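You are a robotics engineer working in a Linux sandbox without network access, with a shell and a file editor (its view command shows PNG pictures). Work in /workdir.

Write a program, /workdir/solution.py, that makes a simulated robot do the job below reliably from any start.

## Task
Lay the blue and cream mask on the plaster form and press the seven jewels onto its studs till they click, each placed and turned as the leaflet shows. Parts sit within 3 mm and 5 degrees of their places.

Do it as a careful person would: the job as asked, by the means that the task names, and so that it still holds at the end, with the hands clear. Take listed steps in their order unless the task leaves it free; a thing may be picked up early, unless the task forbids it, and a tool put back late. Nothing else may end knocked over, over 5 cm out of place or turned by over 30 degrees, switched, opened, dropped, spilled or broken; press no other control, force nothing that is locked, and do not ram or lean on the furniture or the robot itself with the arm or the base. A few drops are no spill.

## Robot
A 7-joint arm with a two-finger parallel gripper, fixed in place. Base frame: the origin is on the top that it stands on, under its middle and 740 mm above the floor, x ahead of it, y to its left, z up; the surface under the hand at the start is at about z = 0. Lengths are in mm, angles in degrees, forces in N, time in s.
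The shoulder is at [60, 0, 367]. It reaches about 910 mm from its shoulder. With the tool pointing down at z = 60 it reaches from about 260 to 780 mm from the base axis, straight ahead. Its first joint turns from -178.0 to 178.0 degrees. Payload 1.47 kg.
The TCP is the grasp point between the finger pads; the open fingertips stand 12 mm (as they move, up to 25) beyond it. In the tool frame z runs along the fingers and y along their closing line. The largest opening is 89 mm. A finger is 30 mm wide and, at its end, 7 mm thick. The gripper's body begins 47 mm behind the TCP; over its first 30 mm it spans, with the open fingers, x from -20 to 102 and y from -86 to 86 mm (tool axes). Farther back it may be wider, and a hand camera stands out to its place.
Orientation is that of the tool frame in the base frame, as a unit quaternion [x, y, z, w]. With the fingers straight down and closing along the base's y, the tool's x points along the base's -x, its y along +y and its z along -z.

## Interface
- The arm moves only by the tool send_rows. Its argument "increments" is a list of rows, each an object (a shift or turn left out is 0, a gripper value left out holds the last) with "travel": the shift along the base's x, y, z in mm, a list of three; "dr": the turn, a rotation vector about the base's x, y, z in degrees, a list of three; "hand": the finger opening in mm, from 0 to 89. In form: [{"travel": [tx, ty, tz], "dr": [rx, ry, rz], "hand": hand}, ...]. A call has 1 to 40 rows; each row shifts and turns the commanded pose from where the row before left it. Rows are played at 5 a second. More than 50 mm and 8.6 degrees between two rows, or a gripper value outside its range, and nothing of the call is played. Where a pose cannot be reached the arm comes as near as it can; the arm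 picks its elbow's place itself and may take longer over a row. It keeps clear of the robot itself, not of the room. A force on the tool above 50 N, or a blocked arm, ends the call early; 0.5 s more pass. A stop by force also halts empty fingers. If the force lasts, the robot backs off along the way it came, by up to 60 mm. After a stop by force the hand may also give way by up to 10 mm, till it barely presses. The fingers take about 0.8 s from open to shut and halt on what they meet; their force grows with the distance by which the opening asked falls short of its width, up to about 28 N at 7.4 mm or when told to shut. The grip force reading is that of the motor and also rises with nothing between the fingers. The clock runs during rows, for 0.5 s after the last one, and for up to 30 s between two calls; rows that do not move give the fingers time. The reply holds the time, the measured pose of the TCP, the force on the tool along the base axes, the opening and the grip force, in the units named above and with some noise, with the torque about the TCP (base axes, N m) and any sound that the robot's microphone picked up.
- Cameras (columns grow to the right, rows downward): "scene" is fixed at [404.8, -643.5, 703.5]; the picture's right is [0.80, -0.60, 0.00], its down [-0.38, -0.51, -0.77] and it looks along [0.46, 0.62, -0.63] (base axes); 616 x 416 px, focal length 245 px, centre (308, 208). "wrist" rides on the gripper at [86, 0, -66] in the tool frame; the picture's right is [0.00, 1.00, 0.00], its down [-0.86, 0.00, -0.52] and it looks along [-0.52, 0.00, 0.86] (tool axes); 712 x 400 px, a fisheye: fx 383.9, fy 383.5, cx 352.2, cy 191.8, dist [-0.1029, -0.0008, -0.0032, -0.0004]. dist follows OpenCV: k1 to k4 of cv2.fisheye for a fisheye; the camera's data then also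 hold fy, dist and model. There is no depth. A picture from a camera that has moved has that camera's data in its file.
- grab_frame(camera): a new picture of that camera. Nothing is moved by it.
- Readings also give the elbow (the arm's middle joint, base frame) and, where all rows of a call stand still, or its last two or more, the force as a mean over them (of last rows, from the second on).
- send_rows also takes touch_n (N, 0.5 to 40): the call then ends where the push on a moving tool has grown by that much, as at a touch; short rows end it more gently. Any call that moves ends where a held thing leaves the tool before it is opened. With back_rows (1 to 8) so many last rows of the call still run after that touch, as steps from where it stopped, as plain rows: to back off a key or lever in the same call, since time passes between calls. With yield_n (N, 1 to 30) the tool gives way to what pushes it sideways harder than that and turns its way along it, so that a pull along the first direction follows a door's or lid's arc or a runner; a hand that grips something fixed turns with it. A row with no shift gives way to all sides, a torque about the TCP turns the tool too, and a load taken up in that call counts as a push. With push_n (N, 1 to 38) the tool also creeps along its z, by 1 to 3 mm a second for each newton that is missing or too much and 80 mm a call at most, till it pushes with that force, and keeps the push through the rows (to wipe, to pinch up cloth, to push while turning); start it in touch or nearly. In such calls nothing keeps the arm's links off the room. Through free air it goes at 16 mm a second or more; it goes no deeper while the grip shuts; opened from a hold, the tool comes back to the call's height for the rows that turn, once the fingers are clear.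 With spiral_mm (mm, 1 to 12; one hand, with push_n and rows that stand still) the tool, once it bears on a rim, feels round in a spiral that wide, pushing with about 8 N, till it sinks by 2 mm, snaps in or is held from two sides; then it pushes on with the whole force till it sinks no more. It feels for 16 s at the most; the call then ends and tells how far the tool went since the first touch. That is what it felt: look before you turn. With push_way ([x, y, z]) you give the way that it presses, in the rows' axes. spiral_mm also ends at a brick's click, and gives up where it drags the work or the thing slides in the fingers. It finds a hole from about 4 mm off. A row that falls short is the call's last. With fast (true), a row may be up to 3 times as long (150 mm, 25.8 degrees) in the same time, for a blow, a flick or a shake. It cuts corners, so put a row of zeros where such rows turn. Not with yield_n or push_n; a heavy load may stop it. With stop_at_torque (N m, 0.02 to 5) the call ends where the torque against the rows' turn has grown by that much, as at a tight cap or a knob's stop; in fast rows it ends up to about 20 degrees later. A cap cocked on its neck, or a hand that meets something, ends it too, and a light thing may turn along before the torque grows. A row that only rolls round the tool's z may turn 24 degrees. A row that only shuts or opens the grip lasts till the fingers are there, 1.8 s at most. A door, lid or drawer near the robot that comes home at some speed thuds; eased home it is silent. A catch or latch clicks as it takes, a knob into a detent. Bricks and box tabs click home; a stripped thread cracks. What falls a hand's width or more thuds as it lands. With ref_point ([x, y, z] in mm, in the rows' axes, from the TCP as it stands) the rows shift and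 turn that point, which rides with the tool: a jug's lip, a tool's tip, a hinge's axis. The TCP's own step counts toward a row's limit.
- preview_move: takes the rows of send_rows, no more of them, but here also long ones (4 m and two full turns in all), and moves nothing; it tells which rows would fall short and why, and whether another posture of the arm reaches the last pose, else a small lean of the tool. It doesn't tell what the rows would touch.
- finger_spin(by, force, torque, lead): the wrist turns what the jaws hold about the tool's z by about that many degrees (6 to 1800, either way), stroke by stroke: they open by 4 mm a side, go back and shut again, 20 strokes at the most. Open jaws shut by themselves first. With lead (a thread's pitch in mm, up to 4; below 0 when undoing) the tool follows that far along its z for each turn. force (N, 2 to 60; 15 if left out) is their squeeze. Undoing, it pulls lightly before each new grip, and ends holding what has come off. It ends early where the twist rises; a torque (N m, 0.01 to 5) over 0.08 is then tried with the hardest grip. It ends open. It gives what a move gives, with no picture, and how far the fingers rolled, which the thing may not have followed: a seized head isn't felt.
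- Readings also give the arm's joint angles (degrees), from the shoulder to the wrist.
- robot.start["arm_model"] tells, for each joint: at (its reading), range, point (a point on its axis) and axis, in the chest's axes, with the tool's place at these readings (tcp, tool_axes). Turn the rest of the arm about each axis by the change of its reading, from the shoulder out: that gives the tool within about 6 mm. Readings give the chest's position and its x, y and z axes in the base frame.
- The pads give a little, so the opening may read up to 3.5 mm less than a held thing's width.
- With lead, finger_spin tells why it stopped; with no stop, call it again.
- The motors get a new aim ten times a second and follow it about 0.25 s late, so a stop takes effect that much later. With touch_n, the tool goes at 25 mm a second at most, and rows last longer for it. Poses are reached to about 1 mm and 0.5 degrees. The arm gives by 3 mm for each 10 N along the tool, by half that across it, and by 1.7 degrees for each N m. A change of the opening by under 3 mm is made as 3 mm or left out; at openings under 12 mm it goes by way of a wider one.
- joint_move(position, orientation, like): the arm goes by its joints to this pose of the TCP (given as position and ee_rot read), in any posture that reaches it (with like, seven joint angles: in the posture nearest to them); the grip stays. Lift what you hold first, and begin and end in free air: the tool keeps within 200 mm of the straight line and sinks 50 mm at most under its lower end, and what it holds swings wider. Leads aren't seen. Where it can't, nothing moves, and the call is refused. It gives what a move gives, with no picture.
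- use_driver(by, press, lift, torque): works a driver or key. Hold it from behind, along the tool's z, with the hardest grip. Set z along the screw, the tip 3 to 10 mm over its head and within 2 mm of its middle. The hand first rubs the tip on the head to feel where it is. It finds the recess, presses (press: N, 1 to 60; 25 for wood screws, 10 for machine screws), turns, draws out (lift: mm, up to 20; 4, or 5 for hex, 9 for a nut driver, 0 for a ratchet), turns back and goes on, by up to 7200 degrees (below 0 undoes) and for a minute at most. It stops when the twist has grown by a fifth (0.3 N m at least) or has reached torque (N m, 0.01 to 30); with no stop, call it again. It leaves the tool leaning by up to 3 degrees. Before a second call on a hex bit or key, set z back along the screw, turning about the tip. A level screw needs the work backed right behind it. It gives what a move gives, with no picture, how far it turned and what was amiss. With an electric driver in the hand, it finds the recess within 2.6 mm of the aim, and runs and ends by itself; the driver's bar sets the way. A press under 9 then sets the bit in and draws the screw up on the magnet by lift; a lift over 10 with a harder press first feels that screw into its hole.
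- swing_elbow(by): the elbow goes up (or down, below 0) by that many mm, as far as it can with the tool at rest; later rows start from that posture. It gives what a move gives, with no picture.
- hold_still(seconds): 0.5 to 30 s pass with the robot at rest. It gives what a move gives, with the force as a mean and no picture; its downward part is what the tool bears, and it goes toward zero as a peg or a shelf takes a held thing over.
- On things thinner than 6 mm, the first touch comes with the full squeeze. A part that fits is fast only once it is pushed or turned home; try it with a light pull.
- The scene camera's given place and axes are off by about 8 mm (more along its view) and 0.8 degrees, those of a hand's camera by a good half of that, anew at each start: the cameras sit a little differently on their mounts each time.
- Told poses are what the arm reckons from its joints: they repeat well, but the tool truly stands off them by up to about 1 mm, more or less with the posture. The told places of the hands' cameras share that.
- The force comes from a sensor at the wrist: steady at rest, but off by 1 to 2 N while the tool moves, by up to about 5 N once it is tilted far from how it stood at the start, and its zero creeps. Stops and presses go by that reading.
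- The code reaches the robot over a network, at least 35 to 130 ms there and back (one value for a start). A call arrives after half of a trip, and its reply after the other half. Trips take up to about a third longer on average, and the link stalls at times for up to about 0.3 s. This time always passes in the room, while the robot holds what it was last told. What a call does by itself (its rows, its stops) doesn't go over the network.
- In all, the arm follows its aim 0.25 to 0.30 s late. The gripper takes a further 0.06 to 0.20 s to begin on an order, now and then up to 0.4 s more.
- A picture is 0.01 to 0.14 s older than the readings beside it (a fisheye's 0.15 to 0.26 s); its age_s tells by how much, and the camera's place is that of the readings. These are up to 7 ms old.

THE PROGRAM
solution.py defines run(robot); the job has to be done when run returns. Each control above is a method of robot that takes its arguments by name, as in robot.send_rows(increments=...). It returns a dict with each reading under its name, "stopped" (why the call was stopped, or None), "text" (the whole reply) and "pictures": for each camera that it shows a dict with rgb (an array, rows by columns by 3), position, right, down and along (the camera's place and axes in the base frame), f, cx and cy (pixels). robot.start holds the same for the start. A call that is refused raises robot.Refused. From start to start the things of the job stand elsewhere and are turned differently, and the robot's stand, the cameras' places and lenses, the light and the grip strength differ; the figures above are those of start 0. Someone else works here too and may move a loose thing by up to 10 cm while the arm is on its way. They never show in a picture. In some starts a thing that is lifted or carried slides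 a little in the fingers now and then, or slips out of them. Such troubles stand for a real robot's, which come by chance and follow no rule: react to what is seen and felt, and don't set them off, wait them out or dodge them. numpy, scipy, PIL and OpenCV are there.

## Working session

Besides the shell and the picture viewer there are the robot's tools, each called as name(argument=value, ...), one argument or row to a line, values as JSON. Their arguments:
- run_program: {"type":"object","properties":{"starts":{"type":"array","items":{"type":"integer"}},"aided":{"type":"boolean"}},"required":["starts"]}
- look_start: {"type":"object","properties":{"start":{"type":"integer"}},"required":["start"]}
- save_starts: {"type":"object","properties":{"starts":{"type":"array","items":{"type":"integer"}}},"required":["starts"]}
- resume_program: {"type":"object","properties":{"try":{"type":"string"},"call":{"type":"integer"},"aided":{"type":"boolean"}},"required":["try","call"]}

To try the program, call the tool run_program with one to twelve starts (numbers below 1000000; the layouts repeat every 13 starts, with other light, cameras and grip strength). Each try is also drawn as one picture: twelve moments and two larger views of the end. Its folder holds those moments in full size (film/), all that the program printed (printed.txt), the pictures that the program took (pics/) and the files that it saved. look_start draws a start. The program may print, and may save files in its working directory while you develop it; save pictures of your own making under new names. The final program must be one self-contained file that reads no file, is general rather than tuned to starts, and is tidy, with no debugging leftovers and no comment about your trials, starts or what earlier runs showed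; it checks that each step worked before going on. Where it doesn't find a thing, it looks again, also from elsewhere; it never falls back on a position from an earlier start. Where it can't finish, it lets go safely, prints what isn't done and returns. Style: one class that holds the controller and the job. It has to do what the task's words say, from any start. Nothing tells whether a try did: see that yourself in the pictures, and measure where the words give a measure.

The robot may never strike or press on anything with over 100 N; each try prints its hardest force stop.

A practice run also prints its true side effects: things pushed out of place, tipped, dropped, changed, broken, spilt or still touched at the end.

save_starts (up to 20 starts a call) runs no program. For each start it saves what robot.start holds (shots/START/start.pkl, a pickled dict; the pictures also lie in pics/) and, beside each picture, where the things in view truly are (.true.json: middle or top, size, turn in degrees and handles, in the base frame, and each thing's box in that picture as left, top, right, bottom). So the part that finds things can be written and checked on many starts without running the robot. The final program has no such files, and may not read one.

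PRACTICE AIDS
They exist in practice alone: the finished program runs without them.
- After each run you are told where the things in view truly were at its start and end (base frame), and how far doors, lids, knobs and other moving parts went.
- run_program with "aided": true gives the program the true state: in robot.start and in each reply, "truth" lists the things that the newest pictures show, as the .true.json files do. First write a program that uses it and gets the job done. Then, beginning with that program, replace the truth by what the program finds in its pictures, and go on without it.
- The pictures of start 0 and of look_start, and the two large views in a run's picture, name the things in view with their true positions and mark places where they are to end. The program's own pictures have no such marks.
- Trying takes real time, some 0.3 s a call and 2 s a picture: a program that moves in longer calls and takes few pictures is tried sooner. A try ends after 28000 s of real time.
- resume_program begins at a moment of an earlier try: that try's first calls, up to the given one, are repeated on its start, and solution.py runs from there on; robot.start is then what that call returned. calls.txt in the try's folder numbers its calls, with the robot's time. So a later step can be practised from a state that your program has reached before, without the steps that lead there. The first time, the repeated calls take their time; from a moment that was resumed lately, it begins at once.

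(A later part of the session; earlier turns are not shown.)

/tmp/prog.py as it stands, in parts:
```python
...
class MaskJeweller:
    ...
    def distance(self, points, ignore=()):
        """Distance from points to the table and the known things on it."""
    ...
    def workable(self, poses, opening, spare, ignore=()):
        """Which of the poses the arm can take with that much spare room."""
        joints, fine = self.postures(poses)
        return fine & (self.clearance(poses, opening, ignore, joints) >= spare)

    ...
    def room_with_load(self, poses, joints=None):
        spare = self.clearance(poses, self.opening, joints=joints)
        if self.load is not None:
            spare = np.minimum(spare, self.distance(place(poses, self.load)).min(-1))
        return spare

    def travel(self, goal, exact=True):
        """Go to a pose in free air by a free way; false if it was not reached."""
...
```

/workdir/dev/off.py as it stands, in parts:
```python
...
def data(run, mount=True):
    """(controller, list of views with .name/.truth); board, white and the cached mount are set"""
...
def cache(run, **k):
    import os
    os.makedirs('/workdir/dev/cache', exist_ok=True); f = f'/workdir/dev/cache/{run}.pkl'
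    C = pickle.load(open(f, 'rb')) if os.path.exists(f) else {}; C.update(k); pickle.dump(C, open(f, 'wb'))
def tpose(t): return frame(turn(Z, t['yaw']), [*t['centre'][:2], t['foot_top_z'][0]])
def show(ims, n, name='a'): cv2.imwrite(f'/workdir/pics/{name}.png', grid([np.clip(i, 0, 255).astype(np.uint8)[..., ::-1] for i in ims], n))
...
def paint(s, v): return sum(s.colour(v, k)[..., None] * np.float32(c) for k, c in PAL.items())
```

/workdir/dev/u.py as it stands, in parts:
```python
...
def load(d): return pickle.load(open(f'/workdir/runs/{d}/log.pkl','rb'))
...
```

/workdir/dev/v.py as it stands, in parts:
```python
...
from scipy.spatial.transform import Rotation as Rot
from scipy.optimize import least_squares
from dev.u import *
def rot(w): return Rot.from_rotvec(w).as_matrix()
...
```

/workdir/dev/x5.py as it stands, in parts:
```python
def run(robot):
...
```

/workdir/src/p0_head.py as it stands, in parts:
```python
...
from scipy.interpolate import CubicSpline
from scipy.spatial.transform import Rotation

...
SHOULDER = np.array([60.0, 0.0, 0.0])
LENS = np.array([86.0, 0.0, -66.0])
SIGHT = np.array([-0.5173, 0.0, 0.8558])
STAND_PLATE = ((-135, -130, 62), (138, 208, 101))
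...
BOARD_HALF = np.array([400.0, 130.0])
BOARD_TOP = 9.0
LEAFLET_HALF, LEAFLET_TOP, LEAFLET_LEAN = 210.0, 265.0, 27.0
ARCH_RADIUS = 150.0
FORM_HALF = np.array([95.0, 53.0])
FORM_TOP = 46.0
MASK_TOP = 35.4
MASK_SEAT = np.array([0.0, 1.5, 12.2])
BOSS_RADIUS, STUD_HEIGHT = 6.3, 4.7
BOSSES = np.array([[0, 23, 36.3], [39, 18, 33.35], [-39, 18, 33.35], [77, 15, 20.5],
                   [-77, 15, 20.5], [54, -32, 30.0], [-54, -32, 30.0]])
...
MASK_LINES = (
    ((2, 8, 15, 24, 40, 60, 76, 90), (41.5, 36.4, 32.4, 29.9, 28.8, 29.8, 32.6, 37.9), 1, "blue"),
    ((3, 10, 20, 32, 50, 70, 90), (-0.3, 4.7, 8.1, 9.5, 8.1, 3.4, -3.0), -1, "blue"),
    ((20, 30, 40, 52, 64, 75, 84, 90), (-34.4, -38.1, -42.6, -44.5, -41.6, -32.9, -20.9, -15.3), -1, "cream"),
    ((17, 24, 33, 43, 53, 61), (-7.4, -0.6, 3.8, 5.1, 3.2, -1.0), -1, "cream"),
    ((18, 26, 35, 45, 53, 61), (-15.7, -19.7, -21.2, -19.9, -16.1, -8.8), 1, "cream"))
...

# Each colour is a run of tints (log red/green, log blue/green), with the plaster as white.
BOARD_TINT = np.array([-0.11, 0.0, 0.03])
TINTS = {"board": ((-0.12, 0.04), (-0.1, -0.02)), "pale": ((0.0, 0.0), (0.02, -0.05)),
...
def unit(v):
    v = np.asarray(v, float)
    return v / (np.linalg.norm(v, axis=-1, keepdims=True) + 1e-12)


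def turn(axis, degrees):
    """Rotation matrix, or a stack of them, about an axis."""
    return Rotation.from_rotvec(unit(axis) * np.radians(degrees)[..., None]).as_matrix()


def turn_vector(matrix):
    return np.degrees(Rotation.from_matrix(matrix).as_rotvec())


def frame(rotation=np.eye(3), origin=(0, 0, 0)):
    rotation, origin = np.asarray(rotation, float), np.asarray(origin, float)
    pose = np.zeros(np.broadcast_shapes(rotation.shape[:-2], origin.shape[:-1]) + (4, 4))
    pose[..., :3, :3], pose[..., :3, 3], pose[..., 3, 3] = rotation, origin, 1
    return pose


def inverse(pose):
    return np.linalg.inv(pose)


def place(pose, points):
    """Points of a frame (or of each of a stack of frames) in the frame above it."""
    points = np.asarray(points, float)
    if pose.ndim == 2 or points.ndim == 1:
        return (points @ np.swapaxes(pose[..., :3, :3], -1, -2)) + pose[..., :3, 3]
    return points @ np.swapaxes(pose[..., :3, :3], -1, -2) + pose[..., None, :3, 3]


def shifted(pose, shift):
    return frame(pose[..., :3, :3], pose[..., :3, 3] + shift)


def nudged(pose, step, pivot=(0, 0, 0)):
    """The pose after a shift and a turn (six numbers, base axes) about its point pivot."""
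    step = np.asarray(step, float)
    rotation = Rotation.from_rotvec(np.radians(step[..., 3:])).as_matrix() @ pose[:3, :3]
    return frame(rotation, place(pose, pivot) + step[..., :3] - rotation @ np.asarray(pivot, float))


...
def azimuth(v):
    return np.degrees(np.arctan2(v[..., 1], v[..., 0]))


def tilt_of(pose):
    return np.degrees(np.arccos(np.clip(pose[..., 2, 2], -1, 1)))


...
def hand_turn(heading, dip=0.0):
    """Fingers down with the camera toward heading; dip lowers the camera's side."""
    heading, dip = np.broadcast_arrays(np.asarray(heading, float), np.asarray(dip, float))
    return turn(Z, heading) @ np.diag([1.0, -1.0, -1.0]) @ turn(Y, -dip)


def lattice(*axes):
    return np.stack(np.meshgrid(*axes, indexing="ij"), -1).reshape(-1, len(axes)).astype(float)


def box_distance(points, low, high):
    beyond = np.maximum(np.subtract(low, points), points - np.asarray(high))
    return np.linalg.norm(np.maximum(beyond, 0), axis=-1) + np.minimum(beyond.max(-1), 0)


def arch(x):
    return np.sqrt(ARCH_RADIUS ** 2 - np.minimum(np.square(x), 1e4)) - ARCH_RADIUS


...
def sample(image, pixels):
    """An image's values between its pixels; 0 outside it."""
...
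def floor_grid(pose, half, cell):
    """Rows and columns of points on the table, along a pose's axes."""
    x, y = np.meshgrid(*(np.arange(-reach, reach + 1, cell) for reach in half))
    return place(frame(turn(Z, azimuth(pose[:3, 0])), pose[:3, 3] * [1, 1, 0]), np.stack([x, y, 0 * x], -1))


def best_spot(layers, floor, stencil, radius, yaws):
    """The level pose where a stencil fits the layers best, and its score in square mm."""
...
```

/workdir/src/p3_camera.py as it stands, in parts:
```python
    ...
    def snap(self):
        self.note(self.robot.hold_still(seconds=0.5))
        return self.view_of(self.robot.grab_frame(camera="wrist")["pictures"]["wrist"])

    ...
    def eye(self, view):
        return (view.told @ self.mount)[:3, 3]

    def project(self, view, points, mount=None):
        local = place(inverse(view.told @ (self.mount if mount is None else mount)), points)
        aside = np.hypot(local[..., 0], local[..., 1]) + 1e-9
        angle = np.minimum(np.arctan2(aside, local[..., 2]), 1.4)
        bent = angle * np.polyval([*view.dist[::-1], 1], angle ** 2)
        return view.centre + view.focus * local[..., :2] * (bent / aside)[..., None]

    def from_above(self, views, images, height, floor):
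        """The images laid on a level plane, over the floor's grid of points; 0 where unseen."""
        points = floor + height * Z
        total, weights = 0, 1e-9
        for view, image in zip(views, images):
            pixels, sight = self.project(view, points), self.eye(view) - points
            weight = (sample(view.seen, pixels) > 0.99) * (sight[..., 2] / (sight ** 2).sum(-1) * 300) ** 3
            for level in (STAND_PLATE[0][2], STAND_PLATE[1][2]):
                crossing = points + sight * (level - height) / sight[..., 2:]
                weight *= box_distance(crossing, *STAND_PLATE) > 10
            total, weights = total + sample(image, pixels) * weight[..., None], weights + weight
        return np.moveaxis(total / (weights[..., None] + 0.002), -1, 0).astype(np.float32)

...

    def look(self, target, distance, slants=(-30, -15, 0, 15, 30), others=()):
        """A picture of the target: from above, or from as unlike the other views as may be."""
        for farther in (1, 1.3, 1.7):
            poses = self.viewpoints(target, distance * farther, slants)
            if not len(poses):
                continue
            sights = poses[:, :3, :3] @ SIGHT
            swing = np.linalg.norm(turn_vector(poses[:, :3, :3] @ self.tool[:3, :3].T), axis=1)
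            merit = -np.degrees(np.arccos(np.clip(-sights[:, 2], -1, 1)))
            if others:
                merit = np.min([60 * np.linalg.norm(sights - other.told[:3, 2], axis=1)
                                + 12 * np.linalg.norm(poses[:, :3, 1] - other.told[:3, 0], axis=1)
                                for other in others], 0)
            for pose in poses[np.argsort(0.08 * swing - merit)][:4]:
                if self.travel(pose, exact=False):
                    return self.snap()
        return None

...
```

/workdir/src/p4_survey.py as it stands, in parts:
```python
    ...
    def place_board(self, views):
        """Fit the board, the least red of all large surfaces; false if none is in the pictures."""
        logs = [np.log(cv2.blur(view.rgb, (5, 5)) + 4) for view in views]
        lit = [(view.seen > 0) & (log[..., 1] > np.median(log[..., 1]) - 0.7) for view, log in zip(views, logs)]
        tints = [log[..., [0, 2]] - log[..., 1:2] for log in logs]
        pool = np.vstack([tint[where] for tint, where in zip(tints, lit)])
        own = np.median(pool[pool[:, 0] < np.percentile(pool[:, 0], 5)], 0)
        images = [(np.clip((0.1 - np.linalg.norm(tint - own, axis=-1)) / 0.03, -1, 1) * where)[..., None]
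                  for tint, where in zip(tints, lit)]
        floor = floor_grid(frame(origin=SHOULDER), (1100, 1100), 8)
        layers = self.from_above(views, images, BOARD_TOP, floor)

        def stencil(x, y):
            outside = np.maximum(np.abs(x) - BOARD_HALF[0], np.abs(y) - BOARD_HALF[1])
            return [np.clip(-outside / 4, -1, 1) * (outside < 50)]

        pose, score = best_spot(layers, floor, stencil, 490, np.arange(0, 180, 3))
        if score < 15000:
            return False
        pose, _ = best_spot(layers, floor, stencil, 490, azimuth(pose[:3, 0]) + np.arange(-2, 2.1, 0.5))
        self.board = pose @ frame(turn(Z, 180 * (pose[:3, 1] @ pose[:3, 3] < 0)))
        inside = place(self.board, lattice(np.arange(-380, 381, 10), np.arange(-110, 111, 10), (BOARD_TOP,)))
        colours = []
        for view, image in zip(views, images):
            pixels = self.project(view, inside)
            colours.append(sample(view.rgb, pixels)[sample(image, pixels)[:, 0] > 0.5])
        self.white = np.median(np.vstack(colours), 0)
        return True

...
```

View /workdir/pics/a.png

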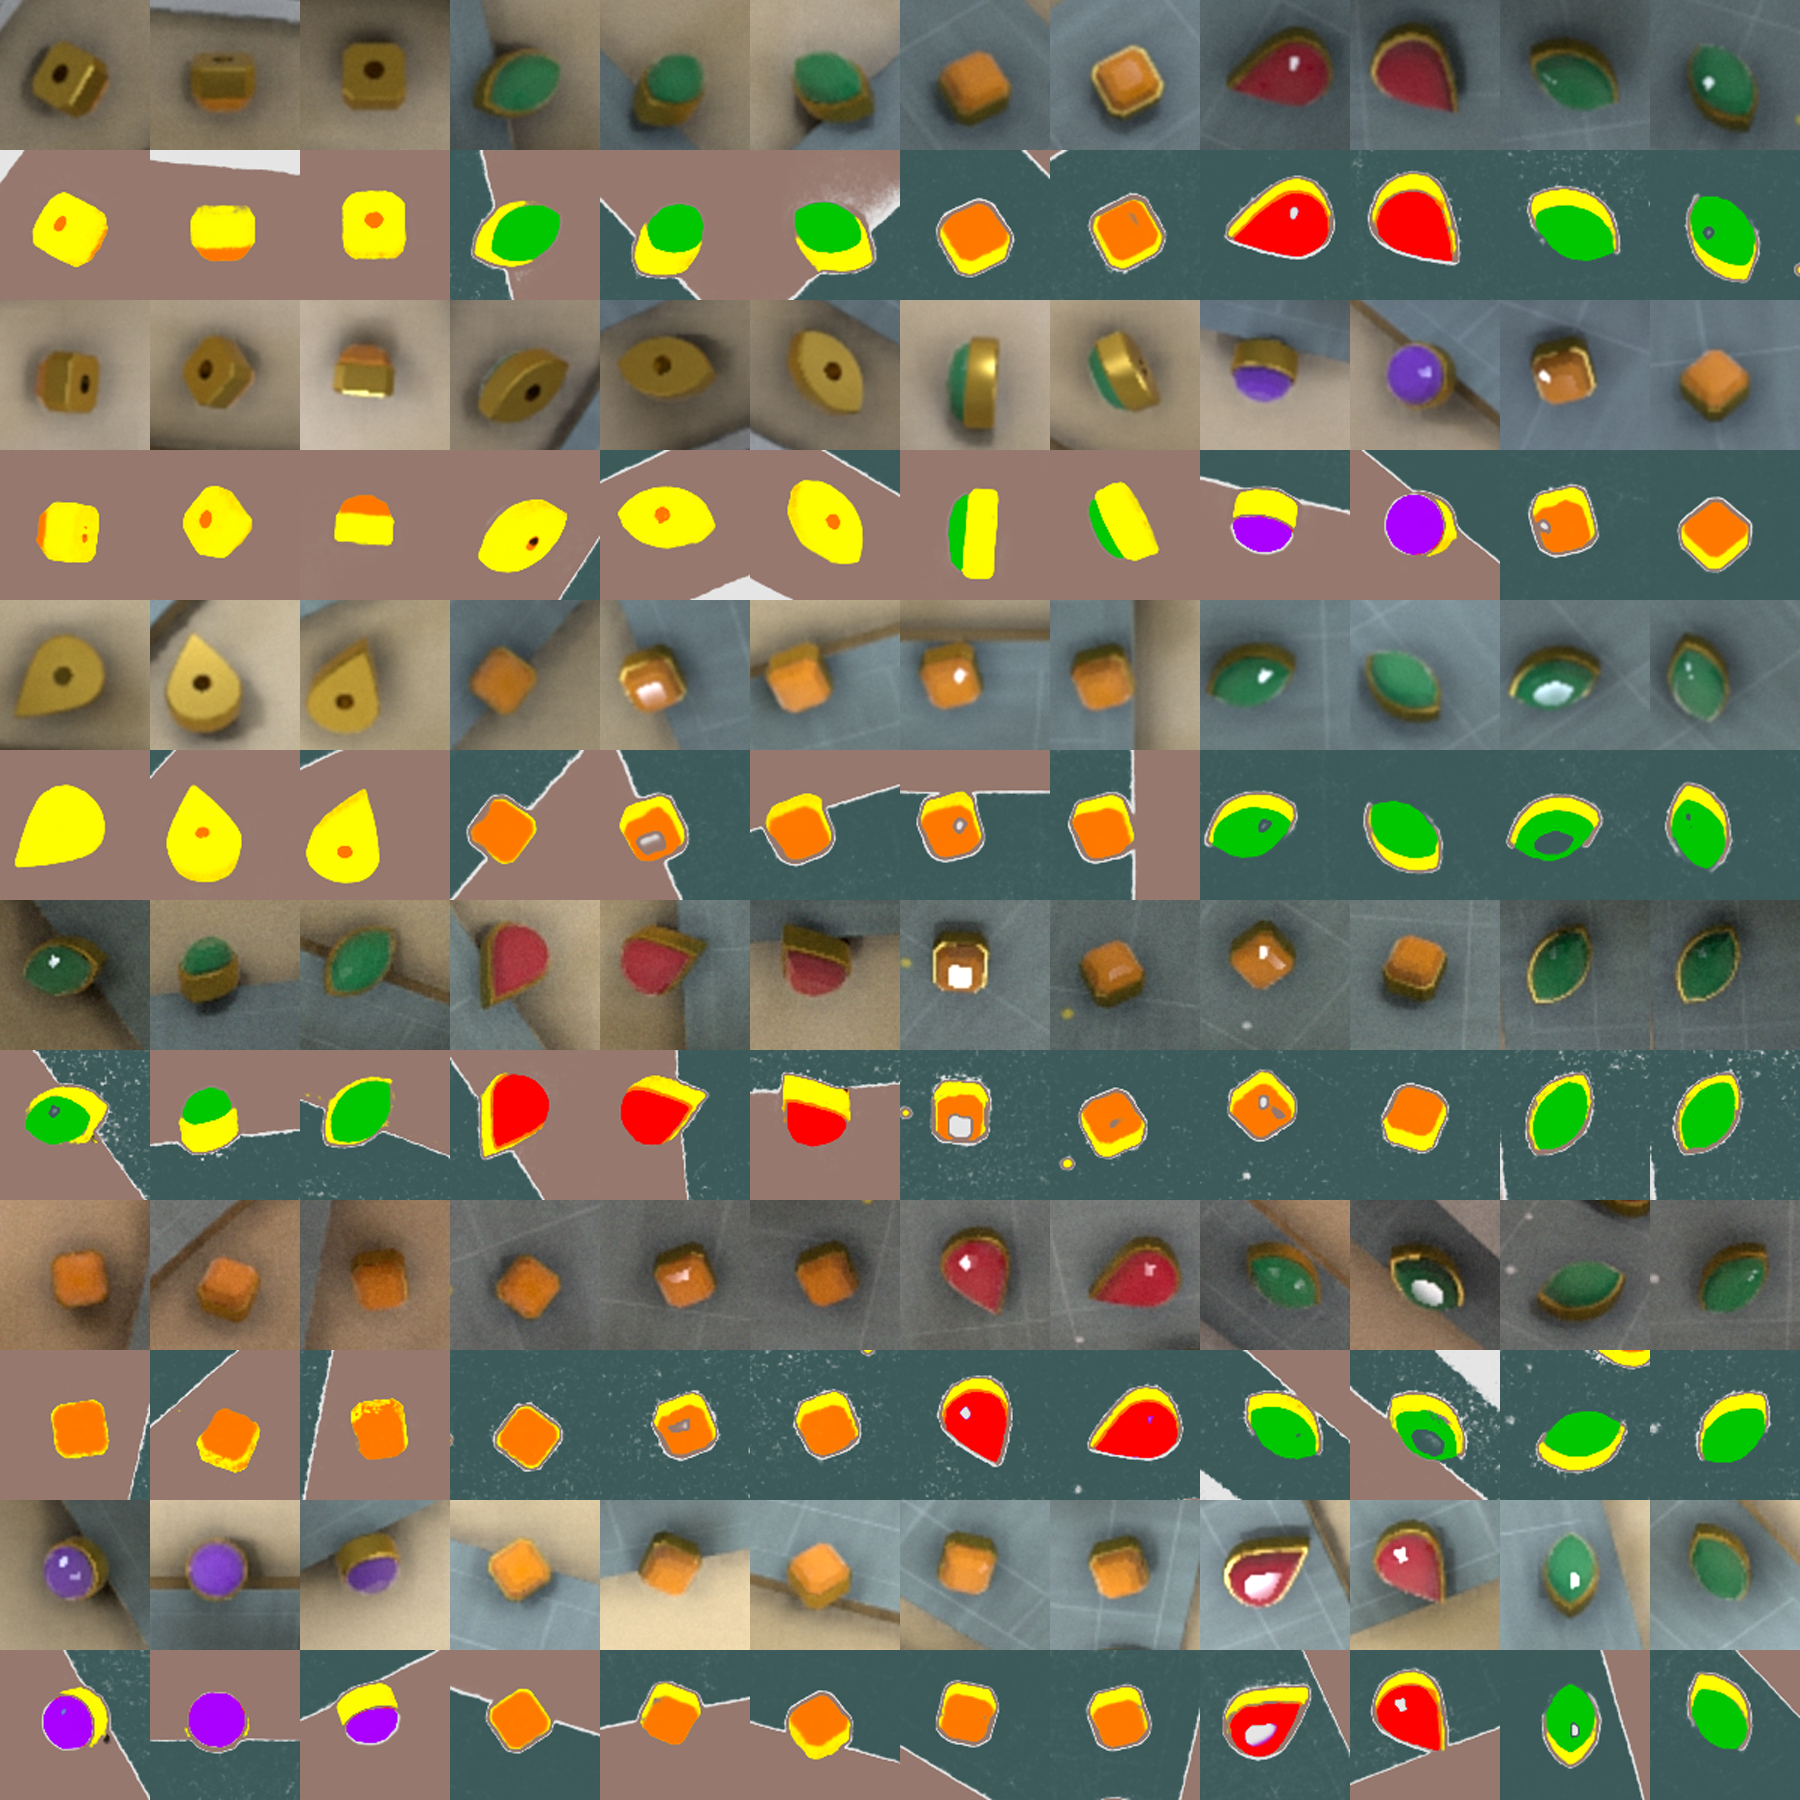

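```bash
cd /workdir && cat > /tmp/t.py <<'E'
from dev.off import *
ims=[]
for r in ('015_start2','015_start8','016_start1','016_start7','016_start12'):
    s,V=data(r); J=[v for v in V if v.name=='form'][1:4]+[v for v in V if v.name=='mask'][:1]+s.overview[1:2]
    for v in J: ims.append(cv2.resize(paint(s,v)*(0.5+0.5*v.seen[...,None]),(356,200),interpolation=cv2.INTER_AREA))
    if r in('015_start2','016_start7'):
        for v in J: ims.append(cv2.resize(v.rgb*1.2,(356,200),interpolation=cv2.INTER_AREA))
show(ims,5)
E
dev/py /tmp/t.py
```

```text
(no output)
```

View /workdir/pics/a.png

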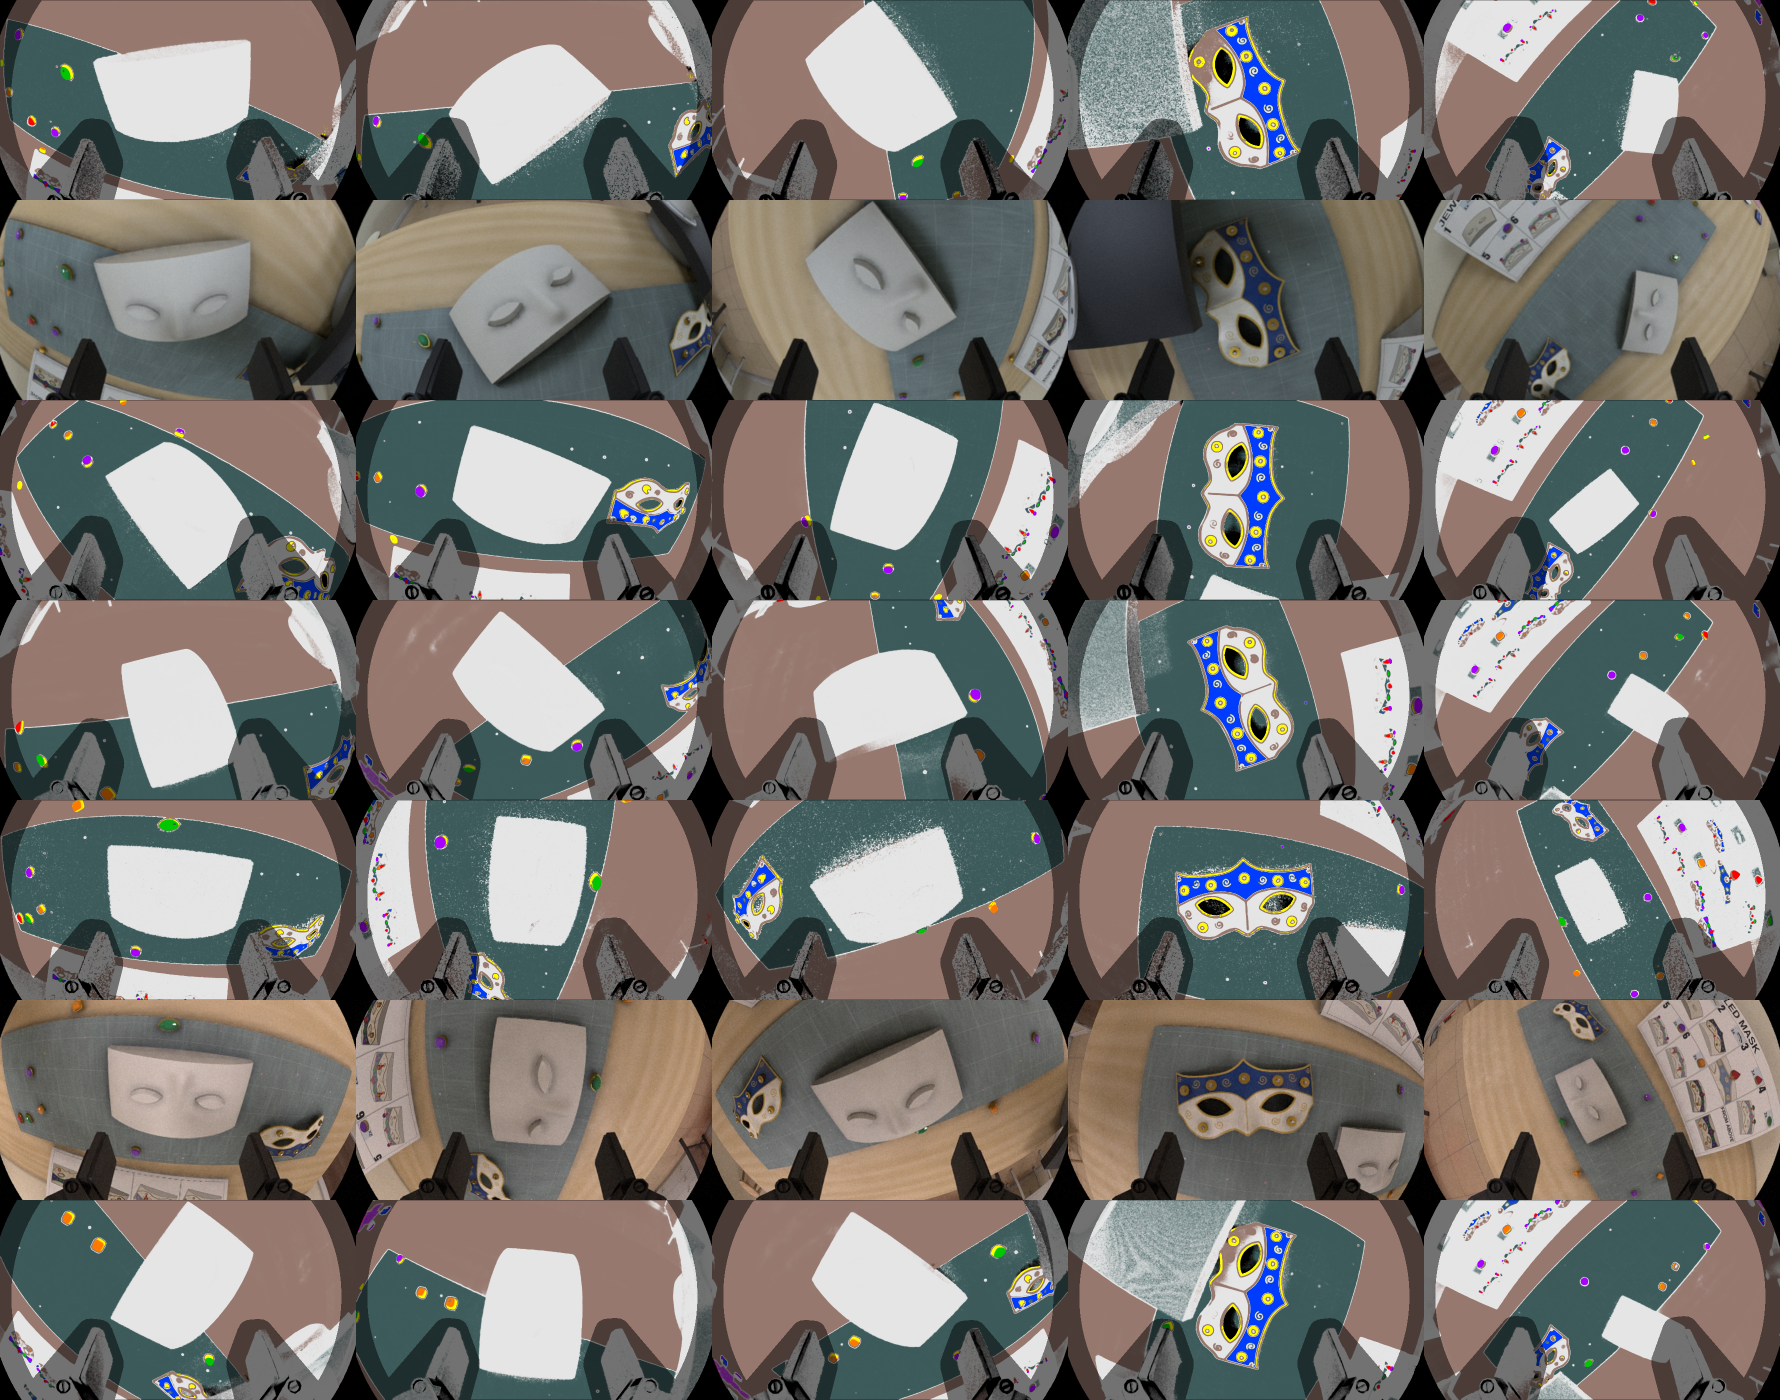

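```bash
cd /workdir && python3 - <<'E'
p='/workdir/src/p3_camera.py'; s=open(p).read()
a=s.index('    def from_above'); b=s.index('    def look(self')
s=s[:a]+'''    def visible(self, view, points):
        """Which points are in the picture, hidden neither by the hand nor by the robot's stand."""
        clear, sight = sample(view.seen, self.project(view, points)) > 0.99, self.eye(view) - points
        for level in np.linspace(STAND_PLATE[0][2], STAND_PLATE[1][2], 3):
            crossing = points + sight * np.clip((level - points[..., 2:]) / sight[..., 2:], 0, 1)
            clear &= box_distance(crossing, *STAND_PLATE) > 6
        return clear

    def from_above(self, views, images, points):
        """What the images show at the points, the nearest and steepest views first; 0 where unseen."""
        total, weights = 0, 0.002
        for view, image in zip(views, images):
            sight = self.eye(view) - points
            weight = self.visible(view, points) * (300 * sight[..., 2] / (sight ** 2).sum(-1)) ** 3
            total, weights = total + sample(image, self.project(view, points)) * weight, weights + weight
        return np.float32(total / weights)

    def layer(self, views, name, points):
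        """1 where the points have that colour, -1 where they have another, 0 where unseen."""
        return self.from_above(views, [2 * self.colour(view, name) - 1 for view in views], points)

    def trace(self, view, image, points, onward, contrast, reach):
        """The nearest strong edges across the model's: their pixels, normals and strength."""
        pixels = self.project(view, points)
        along = unit(self.project(view, points + 0.1 * unit(onward)) - pixels)
        normal, blur = along[:, ::-1] * [1, -1], max(0.7, reach / 8)
        steps = np.arange(-reach - 3, reach + 3.1, 0.5)
        line = pixels[:, None] + steps[:, None] * normal[:, None]
        profile = np.atleast_3d(np.mean([sample(image, line + side * along[:, None]) for side in (-1, 0, 1)], 0))
        slope = 5 * blur * ndimage.gaussian_filter1d(profile, 2 * blur, axis=1, order=1, mode="nearest")
        rise = np.linalg.norm(slope, axis=-1) if contrast is None else np.einsum("nsc,nc->ns", slope, contrast)
        rise = rise / np.sqrt(profile.mean((1, 2))[:, None] + 0.02)
        best = np.argmax((rise * np.exp(-0.5 * (steps / reach) ** 2))[:, 3:-3], 1) + 3
        best += np.argmax(np.take_along_axis(rise, best[:, None] + np.arange(-2, 3), 1), 1) - 2
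        before, peak, after = np.take_along_axis(rise, best[:, None] + np.arange(-1, 2), 1).T
        offset = steps[best] + 0.25 * np.clip((after - before) / (2 * peak - before - after + 1e-9), -2, 2)
        return pixels + offset[:, None] * normal, normal, peak * (peak >= np.maximum(before, after))

    def fit(self, views, pose, edges, reaches, firm=LOOSE, colour=None, calibrate=False):
        """Fit a model's edges to the pictures. Gives the pose and the share of edges that agree."""
        step = np.zeros(12 if calibrate else 6)
        held, mount = np.r_[firm, MOUNT_FIRM][:len(step)], self.mount

        def state(step):
            return nudged(pose, step[:6]), nudged(mount, step[6:]) if calibrate else mount

        def misses(step):
            moved, camera = state(step)
            return np.concatenate([((self.project(view, place(moved, local), camera) - pixels) * normal).sum(1)
                                   for view, local, pixels, normal in marks] + [step * held])

        for reach in reaches:
            moved, marks, expected = state(step)[0], [], 0
            for view in views:
                local, onward, contrast = edges(place(inverse(moved), self.eye(view)))
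                points, image = place(moved, local), view.light
                if colour:
                    image, contrast = self.colour(view, colour), -np.ones((len(local), 1))
                pixels, normal, strength = self.trace(view, image, points, onward @ moved[:3, :3].T, contrast, reach)
                shown = self.visible(view, points)
                keep = shown & (strength > (0.3 if colour else 0.05))
                marks.append((view, local[keep], pixels[keep], normal[keep]))
                expected += shown.sum()
            step = least_squares(misses, step, loss="cauchy", f_scale=max(0.4, reach / 5), max_nfev=12).x
            self.mount = state(step)[1]
        return state(step)[0], np.sum(np.abs(misses(step)[:-len(step)]) < 1) / max(expected, 40)

    def viewpoints(self, target, distance, width):
        """Workable tool poses that show the target from that far, and how much of it each shows."""
        side, slant = lattice(np.arange(-150, 151, 30), (-35, -18, 0, 18, 35)).T
        rotation = hand_turn(azimuth(target - SHOULDER) + side, slant - 31.15)
        poses = frame(rotation, target - rotation @ (LENS + distance * SIGHT))
        poses = poses[self.workable(poses, self.opening, 14) & (self.room_with_load(poses) >= 14)]
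        ends = target + width * np.array([0 * X, X, -X, Y, -Y])[:, None]
        sight = place(poses, LENS)[:, None, None] - ends
        lines = ends + unit(sight) * np.linspace(50, distance, 10)[:, None]
        return poses, (self.distance(lines).min(-1) > 0).mean(-1)

    def look(self, target, distance, width=10, others=()):
        """A picture of the target: from above, or from as unlike the other views as may be."""
        for farther in (1, 1.3, 1.7):
            poses, shown = self.viewpoints(target, distance * farther, width)
            if not np.any(shown > 0.5):
                continue
            sights = poses[:, :3, :3] @ SIGHT
            swing = np.linalg.norm(turn_vector(poses[:, :3, :3] @ self.tool[:3, :3].T), axis=1)
            merit = -np.degrees(np.arccos(np.clip(-sights[:, 2], -1, 1)))
            if others:
                merit = np.min([60 * np.linalg.norm(sights - other.told[:3, 2], axis=1)
                                + 12 * np.linalg.norm(poses[:, :3, 1] - other.told[:3, 0], axis=1)
                                for other in others], 0)
            for pose in poses[np.argsort(0.12 * swing - merit - 200 * shown)][:4]:
                if self.travel(pose, exact=False):
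                    return self.snap()
        return None

    def views_of(self, target, distance, width, count, views=()):
        views = list(views)
        for _ in range(count - len(views)):
            view = self.look(target, distance, width, views)
            views += [view] if view is not None else []
        return views
'''
open(p,'w').write(s)

p='/workdir/src/p4_survey.py'; s=open(p).read()
s=s.replace("""        images = [(np.clip((0.1 - np.linalg.norm(tint - own, axis=-1)) / 0.03, -1, 1) * where)[..., None]
                  for tint, where in zip(tints, lit)]""","""        images = [np.clip((0.1 - np.linalg.norm(tint - own, axis=-1)) / 0.03, -1, 1) * where
                  for tint, where in zip(tints, lit)]""")
s=s.replace("layers = self.from_above(views, images, BOARD_TOP, floor)","layers = [self.from_above(views, images, floor + BOARD_TOP * Z)]")
s=s.replace("[sample(image, pixels)[:, 0] > 0.5]","[sample(image, pixels) > 0.5]")
s+='''
    def place_leaflet(self, views):
        """Find the lower edge of the leaflet that stands behind the board."""
        floor = floor_grid(self.board @ frame(origin=(0, 205, 0)), (600, 72), 3)
        layer = (self.layer(views, "pale", floor) - self.layer(views, "wood", floor)) / 2

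        def stencil(x, y):
            return [np.where((np.abs(x) < LEAFLET_HALF) & (y > 0), 1, -1) * (np.abs(y) < 24) * (np.abs(x) < 250)]

        pose, score = best_spot([layer], floor, stencil, 255, azimuth(self.board[:3, 0]) + np.arange(-12, 12.1, 1))
        self.leaflet = SimpleNamespace(pose=pose, half=LEAFLET_HALF + 5)
        if score < 9000:
            self.leaflet = SimpleNamespace(pose=self.board @ frame(origin=(0, 155, 0)), half=400)

    def work_floor(self, height, cell, centre=None, half=(540, 300)):
        """A level grid over the work, and which of its points are not on the leaflet."""
        floor = floor_grid(self.board if centre is None else centre, half, cell) + height * Z
        x, y, _ = np.moveaxis(place(inverse(self.leaflet.pose), floor), -1, 0)
        return floor, (y < -0.4 * height) | (np.abs(x) > self.leaflet.half + 10 + y)

    def spot_form(self, views):
        floor, free = self.work_floor(BOARD_TOP + 25, 4)

        def stencil(x, y):
            outside = np.maximum(np.abs(x) - FORM_HALF[0], np.abs(y) - FORM_HALF[1])
            return [np.where(outside < 0, 1, -1) * (outside < 20)]

        layer = np.where(free, self.layer(views, "pale", floor), -1)
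        pose, score = best_spot([layer], floor, stencil, 140, np.arange(0, 180, 4))
        return shifted(pose, -25 * Z) if score > 14000 else None

    def brow_side(self, views, pose):
        """The form's pose turned so that its eyes, which sit below its middle, show their walls."""
        angles = np.radians(np.arange(0, 360, 10))
        ring = np.c_[19 * np.cos(angles), 8 * np.sin(angles) * np.abs(np.sin(angles)) ** 0.6]
        x, y = (FORM_EYE + ring @ turn(Z, 10)[:2, :2].T).T
        ring = np.c_[x, y, FORM_TOP + arch(x) + 4]
        both, shade = [pose, pose @ frame(turn(Z, 180))], np.zeros(2)
        for view in views:
            rough = ndimage.gaussian_gradient_magnitude(np.log(view.rgb.mean(-1) + 5), 1.8)
            shade += [sample(rough, self.project(view, place(way, np.vstack([ring, ring * [-1, 1, 1]])))).mean() for way in both]
        self.shade = shade
        return both[np.argmax(shade)]

    def measure_form(self, views, pose):
        """Fit the form; the first time, the camera's seat on the hand is fitted with it."""
        mount, first = self.mount, not self.calibrated
        pose, _ = self.fit(views[:1], pose, form_edges, (30, 15), LEVEL, "pale")
        pose, _ = self.fit(views, pose, form_edges, (30, 14, 6), LOOSE, "pale", first)
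        pose, agreement = self.fit(views, pose, form_edges, (4, 2, 2), LOOSE, None, first)
        self.agreement = agreement
        if agreement < 0.55:
            self.mount = mount
            return False
        self.form, self.calibrated = self.brow_side(views, pose), True
        return True

    def spot_mask(self, views, height, centre=None, half=(540, 300)):
        """Roughly where the mask lies with its ends at that height."""
        floor, free = self.work_floor(height + 27, 3, centre, half)
        layers = [(self.layer(views, name, floor) + np.abs(self.layer(views, name, floor))) / 2 * free for name in ("blue", "pale")]

        def stencil(x, y):
            brow, band, chin = (np.interp(np.abs(x), *line[:2]) for line in MASK_LINES[:3])
            blue, cream = (y < brow) & (y > band), (y < band) & (y > chin)
            near = (np.abs(x) < 105) & (np.abs(y) < 55)
            return [np.where(blue & (np.abs(x) < 92), 1, -0.5 * near), 0.2 * (cream - 1.0 * blue) * (np.abs(x) < 92)]

        pose, score = best_spot(layers, floor, stencil, 120, np.arange(0, 360, 5))
        self.score = score
        return shifted(pose, -27 * Z) if score > 1200 else None

    def measure_mask(self, views, pose, firm=LEVEL):
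        """The mask's pose fitted to the pictures from a guess within a few mm, or None."""
        pose, agreement = self.fit(views, pose, mask_edges, (12, 8, 5, 3, 2), firm)
        self.agreement = agreement
        return pose if agreement > 0.45 else None
'''
open(p,'w').write(s)

p='/workdir/src/p0_head.py'; s=open(p).read()
s=s.replace("from scipy.spatial","from scipy.optimize import least_squares\nfrom scipy.spatial")
s=s.replace("FORM_TOP = 46.0\n","FORM_TOP = 46.0\nFORM_EYE = np.array([39.0, -6.3])\n")
s=s.replace("MASK_SEAT = np.array([0.0, 1.5, 12.2])","MASK_SEAT = np.array([0.0, 1.6, 13.7])")
s=s.replace('''
# Each colour is''','''
# How firmly a fit holds on to its guess: pixels for each mm of shift and degree of turn.
LOOSE = np.full(6, 0.01)
LEVEL = np.array([0.01, 0.01, 1.0, 1.0, 1.0, 0.01])
MOUNT_FIRM = np.array([0.1, 0.1, 0.05, 0.8, 0.8, 0.8])

# Each colour is''',1)
s+='''

def silhouette(corners, eye, spacing):
    """Points along the outline of a convex body as seen from eye, and their ways onward."""
    sight = corners - eye
    ahead = unit(sight.mean(0))
    right = unit(np.cross(ahead, [0.3, 0.9, 0.1]))
    flat = np.c_[sight @ right, sight @ np.cross(ahead, right)] / (sight @ ahead)[:, None]
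    ring = corners[cv2.convexHull(np.float32(1000 * flat), returnPoints=False)[:, 0]]
    sides = np.roll(ring, -1, 0) - ring
    ends = np.cumsum(np.linalg.norm(sides, axis=1))
    marks = np.arange(spacing / 2, ends[-1], spacing)
    side = np.searchsorted(ends, marks)
    return ring[side] + sides[side] - unit(sides[side]) * (ends[side] - marks)[:, None], sides[side]


def form_edges(eye):
    corners = lattice(np.linspace(-1, 1, 39) * FORM_HALF[0], (-FORM_HALF[1], FORM_HALF[1]), (0, 1))
    corners[:, 2] *= FORM_TOP + arch(corners[:, 0])
    return (*silhouette(corners, eye, 3.0), None)


def board_edges(eye):
    corners = lattice(*(np.array([-half, half]) for half in BOARD_HALF), (BOARD_TOP,))
    return (*silhouette(corners, eye, 10.0), None)


def mask_edges(eye):
    """The mask's gold edges that face the eye, each run with the gold on its left."""
    beside, runs = {"blue": (1.0, 0.0, -0.5), "cream": (0.2, 0.0, -1.0)}, []
    for xs, ys, side, colour in MASK_LINES:
        x, line = np.arange(xs[0], xs[-1] + 0.1, 2.0), CubicSpline(xs, ys)
        runs.append((np.c_[x, line(x), MASK_TOP + arch(x)], side * np.c_[x ** 0, line(x, 1), -x / ARCH_RADIUS], colour))
    y = np.arange(0, 27, 2.0)
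    runs.append((np.c_[0 * y + MASK_END, y, 0 * y + MASK_TOP + arch(MASK_END)], np.outer(y ** 0, -Y), "blue"))
    runs += [(points * [-1, 1, 1], onward * [1, -1, -1], colour) for points, onward, colour in runs]
    runs = [(points[shown], onward[shown], colour) for points, onward, colour in runs
            for shown in [(unit(eye - points) * unit(points * [1, 0, 0] + ARCH_RADIUS * Z)).sum(1) > 0.3]]
    spokes = turn(Z, np.arange(0, 360, 15.0)) @ X
    for boss in BOSSES:
        far = spokes[spokes @ unit((boss - eye) * [1, 1, 0]) > 0.1]
        runs.append((boss + BOSS_RADIUS * far, np.cross(Z, far), "blue" if boss[1] > 0 else "cream"))
    return (np.vstack([run[0] for run in runs]), np.vstack([run[1] for run in runs]),
            np.vstack([np.tile(beside[run[2]], (len(run[0]), 1)) for run in runs]))
'''
s=s.replace("MASK_TOP = 35.4\n","MASK_TOP, MASK_END = 35.4, 92.3\n")
open(p,'w').write(s)
E
python3 -c "
import numpy as np; print(np.load('dev/mask11b.npy')[:22].round(2))"
cat > /tmp/t.py <<'E'
from dev.off import *
def rel(p,t):
    d=inverse(tpose(t))@p; return np.r_[d[:3,3],azimuth(d[:3,0]),tilt_of(p)].round(1)
for r in RUNS:
    s,V=data(r,False); t0=time.time(); T={t['name'][:7]:t for t in s.T}
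    s.place_leaflet(s.overview); f=s.spot_form(s.overview); 
    F=[v for v in V if v.name=='form']; ok=s.measure_form(F,f)
    print(r,'spot',rel(f,T['plaster'])[[0,1,3]],ok,round(s.agreement,2),rel(s.form,T['plaster']) if ok else '',getattr(s,'shade',np.zeros(2))*100,'mount',s.mount[:3,3],turn_vector(s.mount[:3,:3]),round(time.time()-t0,1))
    if not ok: continue
    s.board,ag=s.fit(s.overview,s.board,board_edges,(12,6,3),LEVEL*10,'board'); s.place_leaflet(s.overview)
    m=s.spot_mask(s.overview,9); sc=s.score; M=[v for v in V if v.name=='mask']; m2=s.spot_mask(M[:1],9,m,(130,130)); m3=s.measure_mask(M,m2)
    print('   board',rel(s.board,T['jewel p']),'leaf',rel(s.leaflet.pose,T['jewel l'])[[0,1,3]] if 'jewel l' in T else '',s.leaflet.half,'mask',int(sc),rel(m,T['blue an'])[[0,1,3]],int(s.score),rel(m2,T['blue an'])[[0,1,3]],round(s.agreement,2),rel(m3,T['blue an']) if m3 is not None else None)
    cache(r,mount=s.mount,form=s.form,mask=m3,leaflet=s.leaflet,board=s.board)
E
dev/py /tmp/t.py
```

```text
[117.82 356.27   9.7    0.     0.   -13.89  34.71 149.25  92.8    6.31
  -0.    22.97  35.63  39.06  18.    32.66  77.06  14.99  19.79  54.08
 -32.05  29.32]
016_start13 spot [  -4.    -2.8 -178. ] True 0.96 [ 0.5 -0.8  1.4 -0.4  0.3] [4.07 8.83] mount [ 8.32 -2.1  -0.62] [-0.17 -0.21  0.37] 0.5
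   board [-1.  -1.2 -8.  -0.2  0.1] leaf [  0.5 -99.3   0.8] 215.0 mask 2243 [-10.9   1.9  -3. ] 3043 [-0.   0.4 -3. ] 0.94 [-1.1  0.1  0.1 -1.   0.3]
016_start1 spot [ -11.3   -1.3 -177. ] True 0.95 [-2.1  0.6 10.   0.   5.3] [4.2 8.6] mount [ 4.29 -0.8  -1.9 ] [-0.19  0.21 -0.26] 0.5
   board [ 1.3  0.4 -5.8  0.1  0.4] leaf [ -1.9 -94.4   0.1] 215.0 mask 3044 [-1.1  1.4 -1. ] 3260 [ 0.9  0.3 -1. ] 0.97 [ 0.2 -0.2  0.4 -0.1  0.1]
015_start2 spot [ -0.3  -4.1 179. ] True 0.95 [0.6 0.2 1.  0.5 0.1] [3.31 8.79] mount [ 0.2  -2.49 10.97] [-0.45  0.12 -0.03] 0.5
   board [ 0.3 -0.6 -7.   0.4  0.7] leaf [ -0.1 -96.6   0.4] 215.0 mask 2873 [ 1.2 -1.2  2. ] 3047 [0.1 0.8 2. ] 0.91 [-0.4 -0.6  0.3  0.5  0.1]
016_start16 spot [  2.2   8.2 177. ] True 0.96 [ 1.8 -0.   1.1  0.1  0.1] [4.05 9.48] mount [ 1.24  2.21 -5.97] [-0.54  0.61  0.57] 0.5
   board [-3.8  2.1 -7.9 -0.4  0.3] leaf [ -5.5 -94.   -0.4] 215.0 mask 2393 [ 2.9 -0.9 -2. ] 3155 [ 2.   1.1 -2. ] 0.96 [ 0.5 -1.   0.1 -0.3  0.2]
016_start17 spot [5.7 1.  0. ] True 0.95 [-0.2  0.6  0.6 -0.1  0.1] [9.74 5.17] mount [0.66 3.14 4.69] [-0.18 -0.68  0.52] 0.5
   board [ 0.1  0.8 -6.3 -0.   0.2] leaf  215.0 mask 3119 [ 1.9 -0.   1. ] 3278 [-2.1 -1.1  1. ] 0.98 [ 0.4 -0.8 -0.  -0.3  0.1]
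016_start18 spot [ -10.3   -3.2 -179. ] True 0.92 [0.7 0.  1.2 0.2 0.1] [3.41 9.43] mount [ 3.86  3.78 -6.2 ] [ 0.05  0.24 -0.12] 0.5
   board [ 0.7 -0.5 -4.8 -0.1  0.1] leaf [  1.1 -96.5  -0.1] 215.0 mask 3129 [ 0.7  1.  -1. ] 3335 [-0.3  0.  -1. ] 0.96 [ 0.3 -0.5  0.1 -0.3  0.1]
016_start6 spot [   1.5    3.8 -178. ] True 0.99 [-0.1 -0.1  1.4  0.6  0.2] [ 7.15 12.05] mount [ 2.16 -0.73 -5.34] [ 0.05  0.29 -0.75] 0.5
   board [ 1.4 -0.3 -7.2  0.8  0.4] leaf [ -2.3 -95.   -0.2] 215.0 mask 2620 [-0.6 -1.2  2. ] 3426 [1.4 0.9 2. ] 0.99 [ 0.8 -0.6  1.1  1.   0.2]
016_start7 spot [  4.9  -2.1 179. ] True 0.95 [-1.2 -1.1  1.4  0.2  0. ] [ 6.33 10.47] mount [-1.38 -1.64 -9.21] [ 0.04  0.05 -0.29] 0.5
   board [-0.8 -0.5 -6.1  0.1  1. ] leaf [ -0.6 -97.1   0.1] 215.0 mask 2539 [ 5.8  0.  -3. ] 3241 [-1.3 -0.6  2. ] 0.97 [-0.7 -0.5 -0.  -0.4  0.1]
015_start8 spot [ 4.8 -1.1 -1. ] True 0.95 [ 1.3  0.5  1.1 -0.5  0.4] [8.42 4.46] mount [ 2.55 -0.72  3.11] [-0.12  0.12  0.49] 0.5
   board [-2.5 -0.8 -5.  -0.1  0. ] leaf [  3.  -97.6   0.9] 215.0 mask 2648 [-2.3  1.   2. ] 3292 [-0.3  0.1 -3. ] 0.87 [-1.5 -0.3  0.1 -0.7  0.3]
016_start22 spot [-1.  -0.8  1. ] True 1.0 [-0.1 -0.2  0.9  0.2  0.1] [9.08 6.71] mount [-1.65  1.82 -0.02] [-0.41  0.02 -0.33] 0.5
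   board [ 0.9 -0.5 -6.9 -0.6  0. ] leaf [ -6.1 -94.    0.4] 215.0 mask 2402 [10.2 -0.2 -2. ] 2997 [ 0.2 -0.9 -2. ] 0.94 [ 0.  -1.   0.1 -0.2  0.4]
016_start23 spot [-3.7  1.   0. ] True 0.92 [-0.5  0.   1.3 -0.6  0.2] [9.04 4.46] mount [ 2.24  0.02 -4.73] [ 0.14 -0.18  0.42] 0.5
   board [-0.9 -0.1 -7.4 -0.5  0. ] leaf  215.0 mask 3036 [-4.4 -2.4 -1. ] 3317 [ 0.6 -0.5 -1. ] 0.97 [-0.9 -0.5  0.5 -0.7  0.1]
015_start24 spot [5.4 7.9 0. ] True 0.95 [ 0.5 -0.1  1.6 -0.4  0.2] [9.31 5.45] mount [  1.56   0.4  -11.55] [-0.53  0.31  0.  ] 0.6
   board [ 0.7  1.  -6.4 -0.3  0. ] leaf [  2.4 -96.2  -0.3] 215.0 mask 3288 [ 0.8  0.8 -1. ] 3299 [-0.2 -0.2 -1. ] 0.94 [-0.1  0.2  0.3  0.3  0.1]
016_start12 spot [  -4.5    8.  -178. ] True 0.93 [-0.9  0.1  8.3 -0.1  4.4] [3.66 9.2 ] mount [-1.86  2.5   0.85] [-0.27 -0.23 -0.04] 0.5
   board [ 0.5 -0.8 -6.8 -0.2  0.4] leaf [  0.2 -98.6  -0.2] 215.0 mask 2771 [ 0.9  0.8 -2. ] 3095 [-0.1 -0.1 -2. ] 0.92 [-0.3 -0.8 -0.2 -0.3  0.2]
```

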